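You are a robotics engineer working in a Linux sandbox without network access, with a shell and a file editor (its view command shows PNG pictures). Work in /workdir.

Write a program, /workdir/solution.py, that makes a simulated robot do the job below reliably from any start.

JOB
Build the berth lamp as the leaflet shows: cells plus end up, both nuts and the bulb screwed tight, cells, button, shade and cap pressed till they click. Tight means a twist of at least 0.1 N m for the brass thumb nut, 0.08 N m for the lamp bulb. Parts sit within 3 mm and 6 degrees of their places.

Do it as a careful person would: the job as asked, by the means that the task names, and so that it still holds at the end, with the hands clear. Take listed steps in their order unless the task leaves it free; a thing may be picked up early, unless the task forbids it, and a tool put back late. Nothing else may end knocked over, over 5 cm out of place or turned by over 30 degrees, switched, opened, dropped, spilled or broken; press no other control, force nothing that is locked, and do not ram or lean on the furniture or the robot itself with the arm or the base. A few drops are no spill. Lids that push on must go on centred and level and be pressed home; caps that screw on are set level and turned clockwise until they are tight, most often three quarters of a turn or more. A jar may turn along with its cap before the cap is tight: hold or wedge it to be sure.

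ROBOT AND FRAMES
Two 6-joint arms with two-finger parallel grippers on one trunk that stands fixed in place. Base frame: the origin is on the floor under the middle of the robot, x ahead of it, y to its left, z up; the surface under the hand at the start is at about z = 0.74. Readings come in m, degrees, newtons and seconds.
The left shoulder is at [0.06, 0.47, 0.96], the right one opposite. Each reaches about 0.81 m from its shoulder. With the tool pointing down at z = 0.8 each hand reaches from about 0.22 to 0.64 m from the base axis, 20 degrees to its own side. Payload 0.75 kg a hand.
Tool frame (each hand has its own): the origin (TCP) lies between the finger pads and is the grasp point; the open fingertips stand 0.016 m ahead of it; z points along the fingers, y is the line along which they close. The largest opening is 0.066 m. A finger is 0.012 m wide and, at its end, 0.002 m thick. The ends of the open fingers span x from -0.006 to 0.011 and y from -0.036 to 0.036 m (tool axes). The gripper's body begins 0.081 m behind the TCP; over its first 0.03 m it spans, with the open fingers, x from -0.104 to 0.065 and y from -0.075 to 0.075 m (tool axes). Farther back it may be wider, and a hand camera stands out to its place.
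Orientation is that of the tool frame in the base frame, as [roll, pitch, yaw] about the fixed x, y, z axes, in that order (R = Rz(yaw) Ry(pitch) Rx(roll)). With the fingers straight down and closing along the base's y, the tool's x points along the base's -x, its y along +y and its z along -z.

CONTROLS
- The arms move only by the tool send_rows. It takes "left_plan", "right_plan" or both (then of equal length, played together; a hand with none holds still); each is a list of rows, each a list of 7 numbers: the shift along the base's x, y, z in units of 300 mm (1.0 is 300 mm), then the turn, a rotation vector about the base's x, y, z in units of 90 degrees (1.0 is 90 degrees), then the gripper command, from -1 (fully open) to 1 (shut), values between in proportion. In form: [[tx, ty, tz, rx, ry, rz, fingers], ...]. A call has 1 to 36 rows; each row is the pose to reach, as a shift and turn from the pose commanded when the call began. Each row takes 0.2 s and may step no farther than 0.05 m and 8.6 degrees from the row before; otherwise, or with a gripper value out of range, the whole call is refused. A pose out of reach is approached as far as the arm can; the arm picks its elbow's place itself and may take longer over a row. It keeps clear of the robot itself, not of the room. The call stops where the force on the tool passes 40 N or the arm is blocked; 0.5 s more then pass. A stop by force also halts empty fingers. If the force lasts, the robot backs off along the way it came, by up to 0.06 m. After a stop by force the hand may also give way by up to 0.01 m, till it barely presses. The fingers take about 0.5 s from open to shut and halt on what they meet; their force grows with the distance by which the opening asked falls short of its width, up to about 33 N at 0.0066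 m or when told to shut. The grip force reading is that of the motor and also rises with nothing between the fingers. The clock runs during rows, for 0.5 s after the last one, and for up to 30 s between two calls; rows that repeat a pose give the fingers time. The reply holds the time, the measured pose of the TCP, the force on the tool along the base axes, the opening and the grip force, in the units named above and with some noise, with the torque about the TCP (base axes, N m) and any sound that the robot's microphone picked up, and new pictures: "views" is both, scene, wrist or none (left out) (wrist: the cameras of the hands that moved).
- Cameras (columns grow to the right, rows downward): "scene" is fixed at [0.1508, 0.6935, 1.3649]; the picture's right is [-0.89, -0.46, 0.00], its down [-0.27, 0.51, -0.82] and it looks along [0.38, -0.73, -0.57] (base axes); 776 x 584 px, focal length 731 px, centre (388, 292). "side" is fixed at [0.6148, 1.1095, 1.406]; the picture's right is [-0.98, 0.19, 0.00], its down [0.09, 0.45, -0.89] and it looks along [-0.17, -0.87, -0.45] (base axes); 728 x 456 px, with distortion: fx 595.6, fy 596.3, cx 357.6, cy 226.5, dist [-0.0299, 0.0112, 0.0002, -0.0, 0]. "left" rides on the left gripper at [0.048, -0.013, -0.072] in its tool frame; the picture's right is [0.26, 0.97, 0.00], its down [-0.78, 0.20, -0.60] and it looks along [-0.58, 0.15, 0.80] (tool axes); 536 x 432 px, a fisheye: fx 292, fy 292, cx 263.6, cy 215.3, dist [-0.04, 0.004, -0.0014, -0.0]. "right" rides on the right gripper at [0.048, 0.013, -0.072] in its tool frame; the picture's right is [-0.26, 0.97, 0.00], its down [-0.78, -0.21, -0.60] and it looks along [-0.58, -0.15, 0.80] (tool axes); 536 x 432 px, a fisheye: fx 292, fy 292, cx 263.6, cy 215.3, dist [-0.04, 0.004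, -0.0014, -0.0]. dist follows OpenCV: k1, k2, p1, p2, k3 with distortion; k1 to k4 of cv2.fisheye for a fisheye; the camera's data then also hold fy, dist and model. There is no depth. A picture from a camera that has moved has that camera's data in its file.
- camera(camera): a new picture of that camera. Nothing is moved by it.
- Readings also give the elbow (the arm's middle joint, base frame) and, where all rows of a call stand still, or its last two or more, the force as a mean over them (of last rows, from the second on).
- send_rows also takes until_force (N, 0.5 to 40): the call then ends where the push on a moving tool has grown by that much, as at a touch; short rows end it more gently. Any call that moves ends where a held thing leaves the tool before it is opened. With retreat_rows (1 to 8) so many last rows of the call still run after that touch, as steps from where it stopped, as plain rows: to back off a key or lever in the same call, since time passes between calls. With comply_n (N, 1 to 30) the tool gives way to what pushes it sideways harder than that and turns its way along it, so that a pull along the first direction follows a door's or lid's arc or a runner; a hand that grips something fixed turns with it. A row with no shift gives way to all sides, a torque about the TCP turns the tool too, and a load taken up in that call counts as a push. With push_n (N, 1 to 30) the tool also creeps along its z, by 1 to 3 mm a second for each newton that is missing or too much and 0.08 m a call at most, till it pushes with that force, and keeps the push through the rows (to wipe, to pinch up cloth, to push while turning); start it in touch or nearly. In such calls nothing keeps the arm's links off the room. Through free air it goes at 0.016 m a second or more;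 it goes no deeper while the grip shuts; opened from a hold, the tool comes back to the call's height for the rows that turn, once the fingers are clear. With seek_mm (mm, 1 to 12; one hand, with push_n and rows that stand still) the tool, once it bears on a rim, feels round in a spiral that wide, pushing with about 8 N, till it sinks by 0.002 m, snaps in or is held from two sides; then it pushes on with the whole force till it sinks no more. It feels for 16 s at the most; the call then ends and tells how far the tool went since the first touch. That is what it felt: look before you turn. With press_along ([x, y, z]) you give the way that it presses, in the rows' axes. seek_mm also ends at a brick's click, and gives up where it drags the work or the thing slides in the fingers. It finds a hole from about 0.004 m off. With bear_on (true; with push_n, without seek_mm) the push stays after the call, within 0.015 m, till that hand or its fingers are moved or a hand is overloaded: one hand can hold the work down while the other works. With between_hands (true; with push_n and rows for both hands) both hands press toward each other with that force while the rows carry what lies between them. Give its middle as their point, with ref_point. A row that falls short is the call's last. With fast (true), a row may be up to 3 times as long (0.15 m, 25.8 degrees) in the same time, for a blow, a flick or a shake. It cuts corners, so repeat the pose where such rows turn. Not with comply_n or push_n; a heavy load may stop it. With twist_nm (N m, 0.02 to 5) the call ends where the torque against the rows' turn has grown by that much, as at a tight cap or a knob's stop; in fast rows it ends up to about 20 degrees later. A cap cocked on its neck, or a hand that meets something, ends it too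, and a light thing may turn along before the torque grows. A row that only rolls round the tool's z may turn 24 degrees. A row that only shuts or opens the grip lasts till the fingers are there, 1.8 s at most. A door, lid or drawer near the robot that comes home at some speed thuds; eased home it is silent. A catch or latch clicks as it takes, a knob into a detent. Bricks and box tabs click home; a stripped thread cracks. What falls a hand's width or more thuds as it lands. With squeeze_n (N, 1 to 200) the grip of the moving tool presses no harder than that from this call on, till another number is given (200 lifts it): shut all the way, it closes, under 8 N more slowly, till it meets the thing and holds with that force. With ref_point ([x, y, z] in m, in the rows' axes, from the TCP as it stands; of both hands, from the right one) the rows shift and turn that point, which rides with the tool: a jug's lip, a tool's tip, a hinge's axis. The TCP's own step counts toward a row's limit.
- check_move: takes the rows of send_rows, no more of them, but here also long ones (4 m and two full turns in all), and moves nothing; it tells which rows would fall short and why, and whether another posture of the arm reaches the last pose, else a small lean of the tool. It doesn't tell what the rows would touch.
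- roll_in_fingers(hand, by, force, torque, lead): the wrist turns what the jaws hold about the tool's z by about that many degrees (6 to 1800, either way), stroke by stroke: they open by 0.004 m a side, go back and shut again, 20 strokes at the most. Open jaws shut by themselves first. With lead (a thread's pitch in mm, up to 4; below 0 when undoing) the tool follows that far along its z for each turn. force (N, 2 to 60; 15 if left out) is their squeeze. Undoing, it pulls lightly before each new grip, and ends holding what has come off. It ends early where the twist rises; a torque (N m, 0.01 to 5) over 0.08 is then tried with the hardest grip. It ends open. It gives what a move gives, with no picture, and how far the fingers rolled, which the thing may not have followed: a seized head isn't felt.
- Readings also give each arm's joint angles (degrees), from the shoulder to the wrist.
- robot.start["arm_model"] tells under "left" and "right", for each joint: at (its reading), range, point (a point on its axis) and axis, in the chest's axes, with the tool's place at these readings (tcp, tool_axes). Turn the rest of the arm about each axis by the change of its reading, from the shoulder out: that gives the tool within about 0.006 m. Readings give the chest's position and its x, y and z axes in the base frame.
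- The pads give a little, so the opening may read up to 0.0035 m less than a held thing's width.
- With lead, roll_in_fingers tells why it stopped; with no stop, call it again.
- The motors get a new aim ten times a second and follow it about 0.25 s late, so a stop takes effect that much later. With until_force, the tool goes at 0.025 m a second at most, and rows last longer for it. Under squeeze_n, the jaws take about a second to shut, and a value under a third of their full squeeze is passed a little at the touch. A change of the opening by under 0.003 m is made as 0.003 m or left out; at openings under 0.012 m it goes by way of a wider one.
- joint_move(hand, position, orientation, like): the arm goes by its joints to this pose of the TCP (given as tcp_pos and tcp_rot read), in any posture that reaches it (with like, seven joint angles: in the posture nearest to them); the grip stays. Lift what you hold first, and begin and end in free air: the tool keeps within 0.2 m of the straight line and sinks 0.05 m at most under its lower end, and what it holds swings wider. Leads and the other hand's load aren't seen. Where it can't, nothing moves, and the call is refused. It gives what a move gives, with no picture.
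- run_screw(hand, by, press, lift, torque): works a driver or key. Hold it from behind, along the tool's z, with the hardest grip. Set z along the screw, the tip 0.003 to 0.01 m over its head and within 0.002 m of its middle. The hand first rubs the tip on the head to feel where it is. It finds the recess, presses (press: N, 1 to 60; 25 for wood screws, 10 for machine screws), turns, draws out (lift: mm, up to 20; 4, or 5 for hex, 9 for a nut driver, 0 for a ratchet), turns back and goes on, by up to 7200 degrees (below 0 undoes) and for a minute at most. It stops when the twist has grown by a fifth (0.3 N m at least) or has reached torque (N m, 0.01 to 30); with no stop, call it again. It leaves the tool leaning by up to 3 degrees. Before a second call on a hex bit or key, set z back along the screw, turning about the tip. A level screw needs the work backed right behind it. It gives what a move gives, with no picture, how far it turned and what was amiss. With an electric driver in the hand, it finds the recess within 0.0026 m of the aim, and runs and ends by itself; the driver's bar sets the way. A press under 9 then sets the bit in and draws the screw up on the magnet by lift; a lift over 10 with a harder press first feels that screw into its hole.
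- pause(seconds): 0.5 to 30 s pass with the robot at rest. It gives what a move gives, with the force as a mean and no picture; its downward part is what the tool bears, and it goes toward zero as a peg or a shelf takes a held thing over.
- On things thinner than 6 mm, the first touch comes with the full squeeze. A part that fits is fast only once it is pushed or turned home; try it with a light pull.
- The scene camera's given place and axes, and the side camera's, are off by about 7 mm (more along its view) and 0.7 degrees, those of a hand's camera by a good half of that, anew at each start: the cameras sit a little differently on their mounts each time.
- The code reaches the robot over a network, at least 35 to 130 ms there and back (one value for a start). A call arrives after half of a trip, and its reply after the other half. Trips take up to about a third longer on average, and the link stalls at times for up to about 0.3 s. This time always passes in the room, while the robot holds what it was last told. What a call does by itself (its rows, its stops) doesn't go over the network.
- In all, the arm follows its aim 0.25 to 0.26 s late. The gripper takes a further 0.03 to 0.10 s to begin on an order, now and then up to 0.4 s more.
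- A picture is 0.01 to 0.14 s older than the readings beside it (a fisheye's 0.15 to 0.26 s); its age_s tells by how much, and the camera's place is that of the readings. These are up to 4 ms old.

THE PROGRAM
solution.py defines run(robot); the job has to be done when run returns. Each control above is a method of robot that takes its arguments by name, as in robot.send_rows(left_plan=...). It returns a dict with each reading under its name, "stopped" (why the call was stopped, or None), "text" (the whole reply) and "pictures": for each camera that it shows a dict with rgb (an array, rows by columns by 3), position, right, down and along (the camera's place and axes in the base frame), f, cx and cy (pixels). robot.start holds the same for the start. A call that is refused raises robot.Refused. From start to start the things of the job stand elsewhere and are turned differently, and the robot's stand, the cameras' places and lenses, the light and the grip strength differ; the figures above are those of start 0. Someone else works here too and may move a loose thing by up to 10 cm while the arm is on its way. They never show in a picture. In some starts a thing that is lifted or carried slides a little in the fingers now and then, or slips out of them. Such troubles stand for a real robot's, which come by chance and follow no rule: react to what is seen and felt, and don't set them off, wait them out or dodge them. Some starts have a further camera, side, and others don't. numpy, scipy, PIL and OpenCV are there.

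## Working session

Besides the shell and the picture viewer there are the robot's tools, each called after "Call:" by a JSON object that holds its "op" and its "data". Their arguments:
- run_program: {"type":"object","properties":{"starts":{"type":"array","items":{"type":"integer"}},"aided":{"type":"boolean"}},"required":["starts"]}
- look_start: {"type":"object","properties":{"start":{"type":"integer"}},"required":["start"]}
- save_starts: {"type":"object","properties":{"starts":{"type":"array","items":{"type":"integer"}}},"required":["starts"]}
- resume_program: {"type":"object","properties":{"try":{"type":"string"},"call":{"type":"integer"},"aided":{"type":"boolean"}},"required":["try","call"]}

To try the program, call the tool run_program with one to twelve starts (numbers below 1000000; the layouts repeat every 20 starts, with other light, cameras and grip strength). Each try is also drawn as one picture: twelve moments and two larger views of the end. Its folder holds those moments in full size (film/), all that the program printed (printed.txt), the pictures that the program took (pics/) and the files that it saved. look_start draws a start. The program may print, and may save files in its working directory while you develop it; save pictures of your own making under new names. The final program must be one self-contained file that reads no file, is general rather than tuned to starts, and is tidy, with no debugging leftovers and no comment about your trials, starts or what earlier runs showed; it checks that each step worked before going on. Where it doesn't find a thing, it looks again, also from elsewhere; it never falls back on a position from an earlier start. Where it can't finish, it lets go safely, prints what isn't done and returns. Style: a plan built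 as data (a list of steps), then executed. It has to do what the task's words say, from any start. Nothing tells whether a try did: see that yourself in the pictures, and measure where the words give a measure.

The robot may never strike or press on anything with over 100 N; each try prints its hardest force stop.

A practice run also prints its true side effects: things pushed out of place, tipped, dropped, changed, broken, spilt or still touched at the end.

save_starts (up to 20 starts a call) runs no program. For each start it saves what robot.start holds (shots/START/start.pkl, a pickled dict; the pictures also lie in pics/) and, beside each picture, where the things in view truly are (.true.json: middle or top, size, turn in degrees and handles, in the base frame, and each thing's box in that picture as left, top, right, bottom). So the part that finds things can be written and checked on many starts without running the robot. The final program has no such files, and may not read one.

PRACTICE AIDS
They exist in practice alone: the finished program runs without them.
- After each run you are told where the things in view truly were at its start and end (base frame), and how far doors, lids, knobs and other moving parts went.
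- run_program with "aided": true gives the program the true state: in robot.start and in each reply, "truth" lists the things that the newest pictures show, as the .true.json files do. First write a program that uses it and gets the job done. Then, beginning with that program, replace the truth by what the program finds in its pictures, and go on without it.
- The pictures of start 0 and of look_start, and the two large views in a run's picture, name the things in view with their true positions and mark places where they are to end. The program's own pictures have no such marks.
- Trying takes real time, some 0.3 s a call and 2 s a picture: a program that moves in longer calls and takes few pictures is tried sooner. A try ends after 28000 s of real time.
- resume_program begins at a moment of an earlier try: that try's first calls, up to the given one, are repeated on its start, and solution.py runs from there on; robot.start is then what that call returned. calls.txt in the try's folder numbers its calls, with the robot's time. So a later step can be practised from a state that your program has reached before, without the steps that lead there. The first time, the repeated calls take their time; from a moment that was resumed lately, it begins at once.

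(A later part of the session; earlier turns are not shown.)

```bash
cd /workdir; cat src/d*.py
```

```text
# ---------------------------------------------------------------- arms

class Failed(Exception):
    """A step did not work this time."""


UPPER_ARM, ELBOW_OFFSET = np.hypot(0.05955, 0.3), np.arctan2(0.05955, 0.3)
FOREARM, HAND_LENGTH = 0.3, 0.19974
STIFFNESS = np.array([139, 230, 375, 49, 120, 15])
LIFT = np.eye(6)[1]
FULL_GAP = 0.066
RESOLUTION = np.repeat([0.1 * MM, 0.01 * DEG], 3)
COMB = np.interp(np.arange(20), [0, 3, 10, 19], [0, 1.5, -2, 2.5]) * MM


def stated_pose(position, angles):
    return pose(position, Rotation.from_euler('xyz', angles, degrees=True).as_matrix())


def gravity_load(q):
    """The torque of the arm's weight on each joint."""
    _, lift, elbow, roll, bend, _ = np.moveaxis(q, -1, 0)
    sine, cosine = np.sin(lift + elbow), np.cos(lift + elbow)
    at_elbow = 4.2 * sine + 0.9 * (np.cos(bend) * sine + np.sin(bend) * np.cos(roll) * cosine)
    return np.stack([0 * lift, 6.7 * np.sin(lift + ELBOW_OFFSET) + at_elbow, at_elbow,
                     -0.9 * np.sin(bend) * np.sin(roll) * sine,
                     0.9 * (np.sin(bend) * cosine + np.cos(bend) * np.cos(roll) * sine), 0 * lift], -1)


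class Chain:
    """An arm's geometry as its motors read it."""

    def __init__(self, shoulder):
        self.shoulder = np.asarray(shoulder, float)
        self.signs = np.where([1, 0, 0, 1, 0, 1], -np.sign(shoulder[1]), 1)

    def forward(self, q):
        a = np.moveaxis(q * self.signs, -1, 0)
        base = about(2, a[0])
        upper, fore = base @ about(1, a[1] + ELBOW_OFFSET), base @ about(1, a[1] + a[2])
        hand = fore @ about(2, a[3]) @ about(1, a[4]) @ about(2, a[5])
        return pose(self.shoulder + (UPPER_ARM * upper + FOREARM * fore + HAND_LENGTH * hand)[..., 2], hand)

    def backward(self, T):
        """The posture for a tool pose; out of reach, the arm is stretched."""
        x, y, z = np.moveaxis(T[..., :3, 3] - HAND_LENGTH * T[..., :3, 2] - self.shoulder, -1, 0)
        cosine = (x * x + y * y + z * z - UPPER_ARM ** 2 - FOREARM ** 2) / (2 * UPPER_ARM * FOREARM)
        elbow, swing = np.arccos(np.clip(cosine, -1, 1)), np.arctan2(y, x)
        lift = np.arctan2(np.hypot(x, y), z) - np.arctan2(FOREARM * np.sin(elbow), UPPER_ARM + FOREARM * np.cos(elbow))
        M = np.swapaxes(about(2, swing) @ about(1, lift + elbow), -1, -2) @ T[..., :3, :3]
        return self.signs * np.stack([swing, lift - ELBOW_OFFSET, elbow + ELBOW_OFFSET,
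                                      np.arctan2(M[..., 1, 2], M[..., 0, 2]), np.arccos(np.clip(M[..., 2, 2], -1, 1)),
                                      np.arctan2(M[..., 2, 1], -M[..., 2, 0])], -1)

    def rates(self, q, point=(0, 0, 0)):
        """How a point of the tool shifts, and how the tool turns, as each joint turns."""
        poses = self.forward(q + 1e-6 * np.eye(7, 6, -1)) @ pose(point)
        return np.array([difference(T, poses[0]) for T in poses[1:]]).T / 1e-6


def strain(q):
    """A cost of postures that grows toward the joints' limits and the arm's dead points."""
    low, high = np.array([[-100, -60, 30, -115, 16, -168], [130, 67.5, 150, 115, 120, 168]]) * DEG
    margin = np.minimum(q - low, high - q) / (np.array([20, 12, 25, 70, 30, 60]) * DEG)
    return np.where(margin.min(-1) < 0, np.inf, (np.maximum(1 - margin, 0) ** 2).sum(-1))


class Calibration:
    """A Kalman filter that learns from the hand camera's fitted poses where the tool truly is."""

    OFFSET, SAG, BASE, MOUNT, LOCAL = (slice(6 * k, 6 * k + 6) for k in range(5))
    ROUGHNESS = spread(0.5, 0.12)

    def __init__(self, chain, mount, mount_covariance):
        self.chain, self.first_mount = chain, mount
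        self.state = np.zeros(30)
        self.covariance = block_diag(np.diag((np.array([0.7, 0.7, 0.7, 2.5, 2.5, 2.5]) * DEG) ** 2),
                                     np.diag((np.array([0, 0.06, 0.12, 0.6, 0.6, 0]) * DEG) ** 2),
                                     spread([15, 15, 8], [0.3, 0.3, 1.2]), mount_covariance, self.ROUGHNESS)
        self.last = None

    def base(self, state):
        middle = pose([0.45, 0, TABLE_Z])
        return nudged(middle, state[self.BASE]) @ inverse(middle)

    def tool(self, q, state=None):
        state = self.state if state is None else state
        true = q + state[self.OFFSET] + state[self.SAG] * gravity_load(q)
        return nudged(self.base(state) @ self.chain.forward(true), state[self.LOCAL])

    def mount(self, state=None):
        return nudged(self.first_mount, (self.state if state is None else state)[self.MOUNT])

    def posture(self, T):
        true = self.chain.backward(inverse(self.base(self.state)) @ nudged(T, -self.state[self.LOCAL]))
        q = true - self.state[self.OFFSET]
        return q - self.state[self.SAG] * gravity_load(q)

    def forget(self, kept):
        fade = np.ones(len(self.state))
        fade[self.LOCAL] = kept
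        self.state, self.covariance = self.state * fade, self.covariance * np.outer(fade, fade)
        self.covariance[self.LOCAL, self.LOCAL] += (1 - kept ** 2) * self.ROUGHNESS

    def expect(self, q):
        """The camera's pose in this posture, and its covariance."""
        if self.last is not None:
            self.forget(0.97 * np.exp(-norm(q - self.last)))
        poses = [self.tool(q, s) @ self.mount(s) for s in self.state + 1e-6 * np.eye(31, 30, -1)]
        self.last, self.expected = q, poses[0]
        self.rates = np.array([difference(T, poses[0]) for T in poses[1:]]).T / 1e-6
        return poses[0], self.rates @ self.covariance @ self.rates.T

    def learn(self, camera, covariance):
        prior = self.rates @ self.covariance @ self.rates.T
        gain = self.covariance @ self.rates.T @ np.linalg.inv(prior)
        self.state = self.state + gain @ difference(camera, self.expected)
        self.covariance = self.covariance - gain @ (prior - covariance) @ gain.T


class Friction:
    """The joints sag, and stick till their aim leads them by some angle. This learns by how much."""

    SAG = np.array([0, 0.18, 0.06, 0.1, 0.1, 0]) * DEG
    SCATTER = np.array([0.07, 0.17, 0.2, 0.1, 0.18, 0.12]) * DEG

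    def __init__(self):
        self.state = np.array([[0, lead] for lead in (0.16, 1.17, 0.43, 0.16, 0.25, 0.2)]) * DEG
        self.covariance = np.array([np.diag([0.2 * DEG, 0.3 * lead]) ** 2 for lead in self.state[:, 1]])

    def aim(self, q, directions=0):
        bias, lead = self.state.T
        return q - self.SAG * gravity_load(q) + bias + directions * lead

    def learn(self, aim, q, directions):
        """Takes where the joints stopped under this aim, coming from these directions."""
        surprise = aim - self.aim(q, directions)
        for j in np.flatnonzero(directions):
            rate, P = np.array([1, directions[j]]), self.covariance[j]
            variance = rate @ P @ rate + self.SCATTER[j] ** 2
            gain = P @ rate / max(variance, surprise[j] ** 2 / 4)
            self.state[j] += gain * surprise[j]
            self.covariance[j] = P - np.outer(gain, rate @ P) + np.diag([0.3, 0.15]) ** 2 * self.SCATTER[j] ** 2


class Arm:
    """Moves one arm to true poses."""

    def __init__(self, robot, side):
        self.robot, self.side = robot, side
        self.chain = Chain(np.add(robot.start['arm_model'][side]['point'][1], robot.start['chest position']).round(3))
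        self.friction, self.clicked = Friction(), False
        self.read(robot.start)
        mount = inverse(self.chain.forward(self.q)) @ View(robot.start['pictures'][side]).pose
        self.calibration = Calibration(self.chain, mount, spread(3.5, 0.35))
        self.lose_aim()
        self.grip = -1.0
        self.held = self.in_hand = self.as_taken = self.grey = None
        self.roll = np.eye(6)[5] * self.chain.signs
        self.outward, self.parked, self.held_gap = np.sign(self.chain.shoulder[1]), False, 0.0

    def read(self, reply):
        self.reply = reply
        reading = lambda name: np.array(reply[f'{self.side}_{name}'], float)
        q = np.delete(reading('joint angles'), 2) * DEG
        T = stated_pose(reading('tcp_pos'), reading('tcp_rot'))
        weights = 1 / np.repeat([0.1 * MM, 0.05 * DEG], 3)
        rows = np.vstack([self.chain.rates(q) * weights[:, None], np.eye(6) / (0.04 * DEG)])
        self.q = q + np.linalg.lstsq(rows, np.r_[weights * difference(T, self.chain.forward(q)), np.zeros(6)], None)[0]
        self.gap = float(reading('finger_gap'))
        self.clicked |= 'snap' in (reply.get('heard') or '')

    @property
    def tool(self):
        return self.calibration.tool(self.q)

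    def posture(self, T):
        return self.calibration.posture(T)

    def call(self, control, **arguments):
        self.read(getattr(self.robot, control)(**arguments))
        if self.held:
            self.held.pose = self.tool @ self.in_hand
            if self.gap < 0.6 * self.held_gap:
                lost, self.held = self.held, None
                lost.fall()
                self.lose_aim()
                raise Failed(f'the {lost.kind.name} slipped out of the fingers')
        return self.reply

    def lose_aim(self):
        """After a call that has moved the aim by itself."""
        self.aim, self.aim_known = self.friction.aim(self.q), False
        self.commanded = self.chain.forward(self.aim)

    def regain_aim(self):
        """Gives the motors a known aim again, where the arm stands."""
        if not self.aim_known:
            self.lose_aim()
            position = self.commanded[:3, 3].round(4)
            angles = Rotation.from_matrix(self.commanded[:3, :3]).as_euler('xyz', degrees=True).round(1)
            self.call('joint_move', hand=self.side, position=position.tolist(), orientation=angles.tolist(),
                      like=np.insert(self.aim / DEG, 2, 0).tolist())
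            self.commanded, self.aim_known = stated_pose(position, angles), True

    def send(self, aims, **options):
        """Plays these joint aims, one a row, with more rows where a step is too long. Tells whether all were played.

        The robot rounds each row, so the commanded pose is kept by the rounded rows lest the two drift apart.
        """
        steps = []
        for before, aim in zip([self.aim, *aims], aims):
            step = difference(self.chain.forward(aim), self.chain.forward(before))
            turning = norm(step[3:]) / 8 if np.any(aim[:5] != before[:5]) else abs(aim[5] - before[5]) / 20
            count = int(max(norm(step[:3]) / 0.046, turning / DEG)) + 1
            steps += [before + (aim - before) * k / count for k in range(1, count + 1)]
        for first in range(0, len(steps), 36):
            batch = np.array(steps[first:first + 36])
            rows = np.rint([difference(T, self.commanded) / RESOLUTION for T in self.chain.forward(batch)]) * RESOLUTION
            plan = [[*(row / np.repeat([0.3, 90 * DEG], 3)).tolist(), float(self.grip)] for row in rows]
            self.call('send_rows', **{f'{self.side}_plan': plan}, views='none', **options)
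            self.aim, self.commanded = batch[-1], nudged(self.commanded, rows[-1])
            if self.reply['stopped'] or 'out of reach' in self.reply['text']:
                self.lose_aim()
                return False
        return True

    def aims(self, postures):
        """The aims that lead each moving joint through these postures, and the joints' last directions."""
        directions, turned, aims = np.zeros(6), self.q, []
        for q in postures:
            moving = np.abs(q - turned) > 0.02 * DEG
            directions, turned = np.where(moving, np.sign(q - turned), directions), np.where(moving, q, turned)
            aims.append(self.friction.aim(q, directions))
        return aims, directions

    def follow(self, postures, free=True):
        """Goes through these postures and lets the joints rest; in free air that teaches their friction."""
        before = self.q
        aims, directions = self.aims(postures)
        if not self.send(aims + aims[-1:] * 2 + [self.friction.aim(postures[-1])]):
            raise Failed(f'the {self.side} arm was stopped on its way')
        if free and self.aim_known:
            moved = (self.q - before) * directions > 0.05 * DEG
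            self.friction.learn(aims[-1], self.q, directions * (moved | (np.abs(postures[-1] - before) > 0.5 * DEG)))

    def line(self, T, pace):
        """The postures along the straight way to T, pace metres apart."""
        start = self.tool
        step = difference(T, start)
        count = int(max(norm(step[:3]) / pace, norm(step[3:]) / (6 * DEG))) + 1
        return list(self.posture(np.array([nudged(start, step * k / count) for k in range(1, count + 1)])))

    def go(self, T, pace=0.015, free=True):
        self.follow(self.line(T, pace), free)

    def exerting(self, force, point):
        """What the aim needs more for a point of the tool to exert this force."""
        return self.chain.rates(self.q, point)[:3].T @ force / STIFFNESS

    def push(self, force, point):
        """Pushes with a point of the tool, gradually and without leaving the place."""
        way = np.linalg.solve(self.chain.rates(self.q, point), np.r_[unit(force), 0, 0, 0])
        aim = self.friction.aim(self.q, np.tanh(2 * way)) + self.exerting(force, point)
        self.send([self.aim + (aim - self.aim) * min(k / 4, 1) for k in range(1, 7)])

    def bearing(self, push, point):
        """The aim at which the shoulder is about to sink, and a point of the tool bears down with that push."""
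        return self.friction.aim(self.q, LIFT) + self.exerting(-push * EZ, point)

    def comb(self, point, middle, reach=1.8 * MM, push=3.0):
        """Bears down, and slides a point of the tool to and fro about a middle, line by line. Yields after each line.

        The wrist alone does that: along the lines by its bend, which is stiff, and across them by its roll.
        """
        wrist = np.eye(6)[3:5]
        start, rates = self.bearing(push, point), self.chain.rates(self.q, point)[:2] @ wrist.T
        turned, rows = np.zeros(2), [start] * 3
        for k, (line, last) in enumerate(zip(COMB, [-1, *COMB])):
            if not self.send(rows):
                raise Failed(f'the {self.side} hand was stopped while feeling for a hole')
            yield
            directions = np.array([np.sign(line - last), (-1) ** k])
            error = np.linalg.solve(rates, (middle - apply(self.tool, point))[:2])
            turned += error + np.array([line, directions[1] * reach]) / np.linalg.norm(rates, axis=0)
            aim = start + (turned + directions * self.friction.state[3:5, 1]) @ wrist
            rows = [*np.linspace(self.aim, aim, 8)[1:], aim]

    def twist(self, angle, pace, pitch, push):
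        """Turns the last joint alone, clockwise and by steps, while the shoulder bears down and follows a thread.

        Yields the torque that the motor reads after each step.
        """
        start, way = self.bearing(push, TIP), self.roll - LIFT * pitch / (2 * np.pi) / self.chain.rates(self.q)[2, 1]
        for turned in np.arange(pace, angle + DEG, pace):
            if not self.send([start + way * turned] * 3):
                raise Failed(f'the {self.side} hand was stopped while screwing')
            yield -self.chain.forward(self.q)[:3, 2] @ self.reply[f'{self.side}_torque']

    def unwind(self, angle):
        """Turns the last joint alone to an angle, counted clockwise."""
        self.send([self.aim + self.roll * (angle - self.aim @ self.roll)] * 3)

    def relax(self):
        self.send([self.friction.aim(self.q)] * 2)

    def lowered(self, point, z):
        """The posture in which the shoulder alone has brought a point of the tool to the height z."""
        q = self.q
        for _ in range(3):
            q = q + LIFT * (z - apply(self.calibration.tool(q), point)[2]) / self.chain.rates(q, point)[2, 1]
        return q

    def take_aim(self, T, point, slack, tilt, height, tries=12):
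        """Hovers so that lowering the shoulder alone would bring a point of the tool to its place at pose T.

        Sticking joints move by jumps, so each try turns only those that are worth the risk.
        Tells whether that came within slack (mm) and tilt (degrees).
        """
        goal, scale = T @ pose(point), np.array([slack, slack, 0.2, tilt, tilt, tilt]) * np.repeat([MM, DEG], 3)
        for attempt in range(tries + 1):
            landing = self.lowered(point, goal[2, 3])
            error = difference(goal, self.calibration.tool(landing) @ pose(point)) / scale
            if max(norm(error[:2]), norm(error[3:5]), abs(error[5])) < 1 or attempt == tries:
                return attempt < tries
            rates = self.chain.rates(landing, point) / scale[:, None]
            rates = rates - np.outer(rates[:, 1], rates[2] / rates[2, 1])
            risks = 0.5 * ((rates * Friction.SCATTER) ** 2).sum(0) + 0.05
            options = []
            for chosen in list(itertools.product((0, 1), (0,), *[(0, 1)] * 4))[1:]:
                used = rates * chosen
                step = np.linalg.solve(used.T @ used + np.eye(6) / (4 * DEG) ** 2, used.T @ error)
                options.append((norm(error - rates @ step) ** 2 + risks @ chosen, step))
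            q = self.q + min(options, key=lambda option: option[0])[1]
            too_high = apply(self.calibration.tool(q), point)[2] - goal[2, 3] - height
            if abs(too_high) > 0.3 * height:
                q = q - LIFT * too_high / self.chain.rates(q, point)[2, 1]
            self.follow([q])

    def land(self, T, point, slack, tilt, height=5 * MM):
        """Comes down from above to a pose, as exactly as slack (mm) at a point of the tool and tilt (degrees) ask."""
        self.go(shifted(T, height * EZ), 0.008)
        self.take_aim(T, point, slack, tilt, height)
        self.follow([self.lowered(point, apply(T, point)[2])], free=False)

    def open(self, gap):
        grip, self.held = 1 - 2 * min(gap, FULL_GAP) / FULL_GAP, None
        if abs(grip - self.grip) > 0.1:
            self.grip = grip
            self.send([self.aim] * 2)

    def release(self, play=10 * MM):
        """Opens the fingers by a little, if they are shut."""
        if self.grip == 1:
            self.open(self.gap + play)

    def shut_on(self, width, name, squeeze=200):
        self.grip = 1.0
        self.send([self.aim], squeeze_n=squeeze)
        if not -4 * MM < self.gap - width < 2.5 * MM:
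            raise Failed(f'the fingers missed the {name}')

    def hold(self, part):
        """The fingers have shut on the part, and so have drawn its middle to theirs."""
        self.held, self.in_hand, self.held_gap = part, inverse(self.tool) @ part.pose, self.gap
        self.in_hand[1, 3] -= apply(self.in_hand, part.kind.middle)[1]
        self.as_taken = self.in_hand
```

```bash
cd /workdir; cat src/e*.py
```

```text
# ---------------------------------------------------------------- what is where

LENIENCE = 0.45


def sliding(shift, angle):
    """The covariance of a thing that can only slide and turn on a level top."""
    return spread([shift, shift, 0.05], [0.03, 0.03, angle])


class Part(Body):
    def __init__(self, kind, at):
        super().__init__(kind.solids, at)
        self.kind, self.seen_from = kind, np.inf

    def move_to(self, T):
        """Takes a new pose; of those that look the same, the nearest."""
        spins = 360 if self.kind.is_round else 2 if self.kind is PLATE else 1
        self.pose = max(T @ pose(rotation=about(2, np.arange(spins) * 2 * np.pi / spins)),
                        key=lambda twin: np.sum(twin[:3, :3] * self.pose[:3, :3]))

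    def fall(self):
        """It has left the fingers: unless it has a place on the lamp, it lies somewhere below."""
        if not self.carrier:
            self.pose = shifted(self.pose, (BOARD_Z - apply(self.pose, self.kind.skin)[:, 2].min()) * EZ)
        self.seen_from = np.inf

    @property
    def middle(self):
        return apply(self.pose, self.kind.middle)

    @property
    def tilt(self):
        return angle_between(self.pose[:3, 2], EZ)


class Evidence:
    """How much better each pixel of a view suits each material than what the known bodies would show there."""

    PITCH = 4

    def __init__(self, view, bodies):
        self.view, self.bodies = view, bodies
        columns, rows = -(-view.size // self.PITCH)
        pixels = np.mgrid[:rows, :columns][::-1].reshape(2, -1).T * self.PITCH + (self.PITCH - 1) / 2
        expected = np.where(view.shows(pixels), view.cast(bodies, pixels)[1], ANY)
        self.usual = np.zeros(view.codes.shape, np.float32)
        for colour in np.unique(expected):
            near = cv2.dilate(self.spread_out(expected == colour), np.ones((5, 5)))
            np.maximum(self.usual, near * ODDS[colour][view.codes], out=self.usual)
        self.unknown = self.spread_out(expected == ANY)

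    def spread_out(self, flags):
        """A picture of full size from a flag for each sampled pixel."""
        width, height = self.view.size
        flags = np.uint8(flags).reshape(-(-height // self.PITCH), -1)
        return flags.repeat(self.PITCH, 0).repeat(self.PITCH, 1)[:height, :width]

    def weigh(self, pixels, colours):
        x, y = (np.clip(np.rint(pixels[..., k]), 0, self.view.size[k] - 1).astype(int) for k in (0, 1))
        odds = (ODDS[colours, self.view.codes[y, x]] + 0.25) / (self.usual[y, x] + 0.12)
        return np.where(self.unknown[y, x], 0, np.log(odds))

    def blobs(self, kind):
        """The middles of unexplained patches that have the kind's colour and about its size, the likeliest first."""
        odd = np.uint8(ODDS[kind.colour][self.view.codes] > np.maximum(self.usual + 0.2, 0.4))
        odd = cv2.morphologyEx(cv2.morphologyEx(odd, cv2.MORPH_CLOSE, np.ones((3, 3))), cv2.MORPH_OPEN, np.ones((2, 2)))
        _, _, stats, middles = cv2.connectedComponentsWithStats(odd)
        places = self.view.on_level(middles[1:], TABLE_Z + kind.middle[2] / 2 + 6 * MM)
        radius = self.view.focal[0] * kind.reach / np.linalg.norm(places - self.view.eye, axis=1)
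        size = stats[1:, cv2.CC_STAT_AREA] / radius ** 2
        order = np.argsort(np.abs(np.log(size / 1.5)))
        return [middles[1 + k] for k in order if 0.12 < size[k] < 9 and stats[1 + k, cv2.CC_STAT_AREA] > 12]

    def patch(self, part):
        """Evenly spread pixels that the part would cover, its materials there, the pixels' pitch and the share in view."""
        radius = 1.2 * self.view.focal[0] * part.kind.reach / norm(part.middle - self.view.eye)
        pixels = self.view.project(part.middle) + np.mgrid[-16:17, -16:17].reshape(2, -1).T * radius / 16
        depth, colours = cast([part], self.view.eye, self.view.rays(pixels))[:2]
        covered = np.isfinite(depth)
        seen = covered & self.view.shows(pixels)
        seen[seen] = depth[seen] < self.view.cast(self.bodies, pixels[seen])[0] + 2 * MM
        return pixels[seen], colours[seen], radius / 16, seen.sum() / max(covered.sum(), 1)

    def support(self, part):
        """The evidence for the part: its sum, its mean against the usual one, and the share of the part in view."""
        pixels, colours, pitch, share = self.patch(part)
        total = self.weigh(pixels, colours).sum()
        return total * pitch ** 2, total / max(len(pixels), 1) / part.kind.vivid, share

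    def slide(self, part):
        """Shifts the part along the table to where the evidence for it is greatest, and gives that evidence."""
        pixels, colours, pitch, _ = self.patch(part)
        shifts = np.mgrid[-7:8, -7:8].reshape(2, -1).T * pitch
        totals = self.weigh(pixels + shifts[:, None], colours).sum(1) - 0.01 * np.linalg.norm(shifts, axis=1)
        place = self.view.on_level(self.view.project(part.middle) + shifts[totals.argmax()], part.middle[2])
        part.pose = shifted(part.pose, place - part.middle)
        return totals.max() * pitch ** 2


class Bench:
    """The arms, and all that is known of the things on the table."""

    def __init__(self, robot):
        self.robot = robot
        self.arms = [Arm(robot, side) for side in ('left', 'right')]
        self.table, self.platform = Body(TABLE, pose([0.55, 0, BOARD_Z])), Body(PLATFORM, pose())
        self.board, self.parts, self.foot_doubt = None, [], sliding(3, 3)

    def other(self, arm):
        return self.arms[arm is self.arms[0]]

    def all_of(self, kind):
        return [part for part in self.parts if part.kind is kind]

    @property
    def foot(self):
        return next(iter(self.all_of(FOOT)), None)

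    def lamp(self):
        return [part for part in self.parts if part.moves_with(self.foot)]

    def ground(self):
        return [self.table, self.platform] + ([self.board] if self.board else [])

    def hand(self, arm):
        return Body(PALM + fingers(arm.gap), arm.tool)

    def others(self, arm, *apart):
        """What an arm's camera may see, apart from these bodies and what the arm holds."""
        bodies = [*self.ground(), *self.parts, self.hand(self.other(arm))]
        return [body for body in bodies if body not in apart and body is not arm.held]

    def floor(self, points):
        """The height of the table or the board under points."""
        on_board = (np.abs(apply(inverse(self.board.pose), points)[..., :2]) < BOARD_SIZE / 2).all(-1)
        return np.where(on_board, BOARD_Z, TABLE_Z)

    def near_edge(self, part):
        return np.ptp(self.floor(apply(part.pose, part.kind.skin * 1.2))) > 0

    def settled(self, part):
        """The part sunk as low as tipping it a little lets it, as when it leans on the board's edge."""
        angles = np.arange(-24, 25, 3) * DEG
        tips = (about(0, angles)[:, None] @ about(1, angles)).reshape(-1, 3, 3) @ part.pose[:3, :3]
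        points = (part.kind.skin - part.kind.middle) @ np.swapaxes(tips, 1, 2)
        heights = (self.floor(part.middle + points) - points[..., 2]).max(1)
        middle = np.r_[part.middle[:2], heights.min()]
        return Part(part.kind, pose(middle, tips[heights.argmin()]) @ pose(-part.kind.middle))

    def picture(self, arm):
        view = View(self.robot.camera(camera=arm.side)['pictures'][arm.side], arm.grey)
        from_camera = inverse(arm.calibration.mount())
        view.pose, view.doubt = arm.calibration.expect(arm.q)
        view.arm, view.riders = arm, [Body(fingers(arm.gap), from_camera)]
        if arm.held:
            view.riders.append(Body(arm.held.solids, from_camera @ arm.in_hand))
        view.rebalance(self.others(arm))
        arm.grey = view.grey
        return view

    def find_mount(self, arm):
        """Finds where the hand's camera truly sits, by the fingers at two openings in its pictures."""
        mount, covariance = arm.calibration.mount(), spread(4, 0.35)
        for gap in (0.02, FULL_GAP):
            arm.open(gap)
            view = self.picture(arm)
            view.pose, view.riders = mount, []
            fit = Fit([view], [Body(fingers(arm.gap), pose())], {view: covariance}).roughly(2000).finely()
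            mount, covariance = view.pose, fit.covariance(view) + spread(0.3, 0.02)
        arm.calibration = Calibration(arm.chain, mount, covariance)

    def fit_scene(self, view, board_doubt, foot_doubt):
        """Fits the poses of the view, the board and the lamp, and gives the shares of their edges that it shows."""
        free = {view: view.doubt, self.board: board_doubt, **({self.foot: foot_doubt} if self.foot else {})}
        bodies = [self.board, *self.lamp()]
        fit = Fit([view], bodies, free, self.others(view.arm, *bodies))
        if max(np.trace(doubt[:3, :3]) for doubt in free.values()) > (3 * MM) ** 2:
            fit.roughly()
        fit.finely(lenience=LENIENCE)
        return fit, [(fit.hits[some].sum() + 10) / (fit.edges[some].sum() + 10) for some in (slice(1), slice(1, None))]

    def register(self, view):
        """Corrects the view's pose, its arm and the lamp by the picture, searching wider where things seem pushed."""
        arm, doubts = view.arm, [sliding(0.01, 0.001), self.foot_doubt + sliding(0.2, 0.2)]
        fit, shares = self.fit_scene(view, *doubts)
        for k, doubt, enough, gain in ((1, sliding(3, 4), 0.62, 10), (1, sliding(10, 12), 0.45, 10),
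                                       (0, sliding(4, 1.5), 0.4, 40)):
            if shares[k] < enough:
                poses, widened = [mover.pose for mover in fit.movers], [*doubts[:k], doubt, *doubts[k + 1:]]
                fit.undo()
                wider, better = self.fit_scene(view, *widened)
                if better[k] > shares[k] + 0.1 and wider.hits.sum() > fit.hits.sum() + gain:
                    fit, shares, doubts = wider, better, widened
                else:
                    fit.move_to(poses)
        view.shows_lamp = shares[1] > 0.45
        if fit.hits.sum() < 25 or fit.share < 0.2:
            fit.undo()
            return fit
        arm.calibration.learn(view.pose, fit.covariance(view))
        if self.foot:
            self.foot_doubt = fit.covariance(self.foot)
        if arm.held:
            arm.held.pose = arm.tool @ arm.in_hand
        return fit

    def touched(self, shift=0.7):
        """The lamp may have slid by about this much (mm)."""
        self.foot_doubt = self.foot_doubt + sliding(shift, shift)

    def look(self, arm):
        view = self.picture(arm)
        self.register(view)
        return view

    def refit(self, part, views, *apart):
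        """Fits a resting part to these views; one that leans is less sure of its height and its tilt."""
        rise, lean = (3, 6) if abs(np.sin(2 * part.tilt)) > 0.07 else (0.5, 1)
        shift = max(2, part.kind.reach / MM / 10)
        fit = Fit(views, [part], {part: spread([shift, shift, rise], [lean, lean, 6])},
                  self.others(views[-1].arm, part, *apart), spacing=3.0)
        return (fit.roughly(300) if shift > 4 else fit).finely((5, 3, 2, 2))

    def confirm(self, part, view):
        """Fits a resting part anew, if the view shows it about where it was."""
        twin = Part(part.kind, part.pose)
        edges = self.refit(twin, [view], part).share
        mean = Evidence(view, self.others(view.arm, part)).support(twin)[1]
        if edges > 0.3 and mean > 0.4:
            part.move_to(twin.pose)
        return edges > 0.3 and mean > 0.4

    def fit_load(self, view, in_hand, shift, angle):
        """Fits the held part, which may have slid (mm) and swung (degrees) from a pose in the fingers."""
        tool, riders, view.riders = view.arm.tool, view.riders, view.riders[:1]
        part = Part(view.arm.held.kind, tool @ in_hand)
        doubt = spread([shift, 0.4, shift], [1, angle, 1], tool[:3, :3])
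        fit = Fit([view], [part], {part: hinged(doubt, part.place - apply(tool, TIP))}, self.others(view.arm), spacing=3.0)
        (fit.roughly() if shift > 2 else fit).finely((5, 3, 2, 2), LENIENCE)
        view.riders = riders
        return fit, inverse(tool) @ part.pose

    def guesses(self, kind, view, pixel):
        """The ways in which a part of this kind may rest behind a pixel."""
        for attitude, floor in itertools.product(kind.attitudes(18), (TABLE_Z, BOARD_Z)):
            middle = view.on_level(pixel, apply(kind.resting(attitude, 0, 0, floor), kind.middle)[2])
            in_rack = (np.abs(apply(inverse(self.board.pose), middle)[:2] / MM - RACK_HOLES[1]) < (13, 50)).all()
            if floor in self.floor(middle + kind.reach / 3 * np.array([EX, EY, -EX, -EY])) and not in_rack:
                yield Part(kind, kind.resting(attitude, *middle[:2], floor))

    def racked(self, view, pixel):
        """The ways in which a cell may stand in the rack behind a pixel."""
        for hole, k in itertools.product(RACK_HOLES, range(9)):
            at = pose(np.array([*hole, 10]) * MM, turn(heading(k * np.pi / 4) * (k > 0) * 14 * DEG))
            cell = Part(CELL, self.board.pose @ at @ pose(-7 * MM * EZ))
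            if norm(view.on_level(pixel, cell.middle[2]) - cell.middle) < 0.025:
                yield cell

    def identify(self, kind, evidence, pixel, *known):
        """The part of this kind that best explains the surroundings of a pixel, if any does."""
        view = evidence.view
        parts = sorted(self.guesses(kind, view, pixel), key=lambda part: -evidence.slide(part))
        parts = [part for rank, part in enumerate(parts) if rank < 6 or kind.tumbles and np.sin(part.tilt) < 0.1]
        for part in [part for part in parts[:3] if self.near_edge(part)]:
            for _ in range(2):
                part = self.settled(part)
                evidence.slide(part)
            parts.append(part)
        if kind is CELL:
            parts += sorted(self.racked(view, pixel), key=lambda part: -evidence.support(part)[0])[:3]
        best, most = None, 0
        for part in parts + [Part(kind, part.pose) for part in known]:
            edges = self.refit(part, [view], *known).share
            total, mean, share = evidence.support(part)
            part.seen_from, part.merit = norm(part.middle - view.eye), min(mean, 1.1) * edges
            if mean > 0.55 and share > 0.5 and part.merit > 0.27 and total * (0.2 + edges) > most:
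                best, most = part, total * (0.2 + edges)
        if best and kind is BUTTON and self.is_reversed(best, view, *known):
            best.pose = best.pose @ pose(BUTTON.height * EZ, about(0, np.pi))
        if best and kind is PLATE and best.pose[0, 0] < 0:
            best.pose = best.pose @ pose(rotation=about(2, np.pi))
        return best

    def is_reversed(self, button, view, known=None):
        """Whether a fitted button points the wrong way, by the dark hole in its underside or else by what was known."""
        shows_top = (view.eye - button.middle) @ button.pose[:3, 2] > 0
        ring = about(2, np.arange(16) * np.pi / 8) @ EX * MM
        points = np.multiply.outer([1, 2, 5, 6.5], ring) + shows_top * BUTTON.height * EZ
        x, y = np.moveaxis(view.project(apply(button.pose, points)).astype(np.float32), -1, 0)
        middle, around = cv2.remap(view.image, x, y, cv2.INTER_LINEAR).reshape(2, -1).mean(1)
        if known and 0.7 < middle / around < 0.9:
            return button.pose[:3, 2] @ known.pose[:3, 2] < 0
        return shows_top == (middle < 0.8 * around)

    def loose(self):
        return [part for part in self.parts if not part.carrier and all(part is not arm.held for arm in self.arms)]

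    def missing(self):
        return [kind for k, kind in enumerate(STOCK) if STOCK[:k].count(kind) >= len(self.all_of(kind))]

    def check_known(self, view):
        """Identifies anew the loose parts that a view shows changed, or from nearer by; forgets those that are gone."""
        for part in self.loose():
            distance = norm(part.middle - view.eye)
            if part.kind is FOOT or distance > 0.4 or not view.shows(view.project(part.middle)):
                continue
            evidence = Evidence(view, self.others(view.arm, part))
            _, mean, share = evidence.support(part)
            if share > 0.7 and (mean < 0.5 or distance < 0.7 * part.seen_from):
                found = self.identify(part.kind, evidence, view.project(part.middle), part)
                if found:
                    part.move_to(found.pose)
                    part.seen_from = distance
                elif mean < 0.3 and share > 0.85:
                    self.parts.remove(part)

    def find_missing(self, view):
        evidence = None
        for kind in self.missing():
            evidence = evidence or Evidence(view, self.others(view.arm))
            found = [self.identify(kind, evidence, pixel) for pixel in evidence.blobs(kind)[:5]]
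            found = [part for part in found if part and part.middle[0] > 0.2]
            if found:
                self.parts.append(max(found, key=lambda part: part.merit))
                evidence = None

    def find_board(self, view):
        """Finds the board as the oblong that holds the most grey and has the most of the table's green around it."""
        pitch = 5 * MM
        places = np.moveaxis(np.mgrid[0.2:1:pitch, -0.7:0.7:pitch, BOARD_Z:1], 0, -1)[:, :, 0]
        pixels = view.project(places)
        view.rebalance([self.table])
        greyness = view.shows(pixels) * (view.suits(pixels, GREY) - view.suits(pixels, MAT))
        inside, around = (cv2.boxFilter(greyness, -1, np.int32(size[::-1] / pitch), normalize=False)
                          for size in (BOARD_SIZE, BOARD_SIZE + 0.04))
        board = Part(BOARD, pose(places.reshape(-1, 3)[(2 * inside - around).argmax()]))
        self.table.pose = board.pose
        view.rebalance([self.table, board])
        fit = Fit([view], [board], {view: spread(7, 0.7), board: sliding(12, 2)}, [self.table]).roughly(2000).finely()
        self.table.pose = board.pose
        self.board = board if fit.share > 0.2 else None
        return fit
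```

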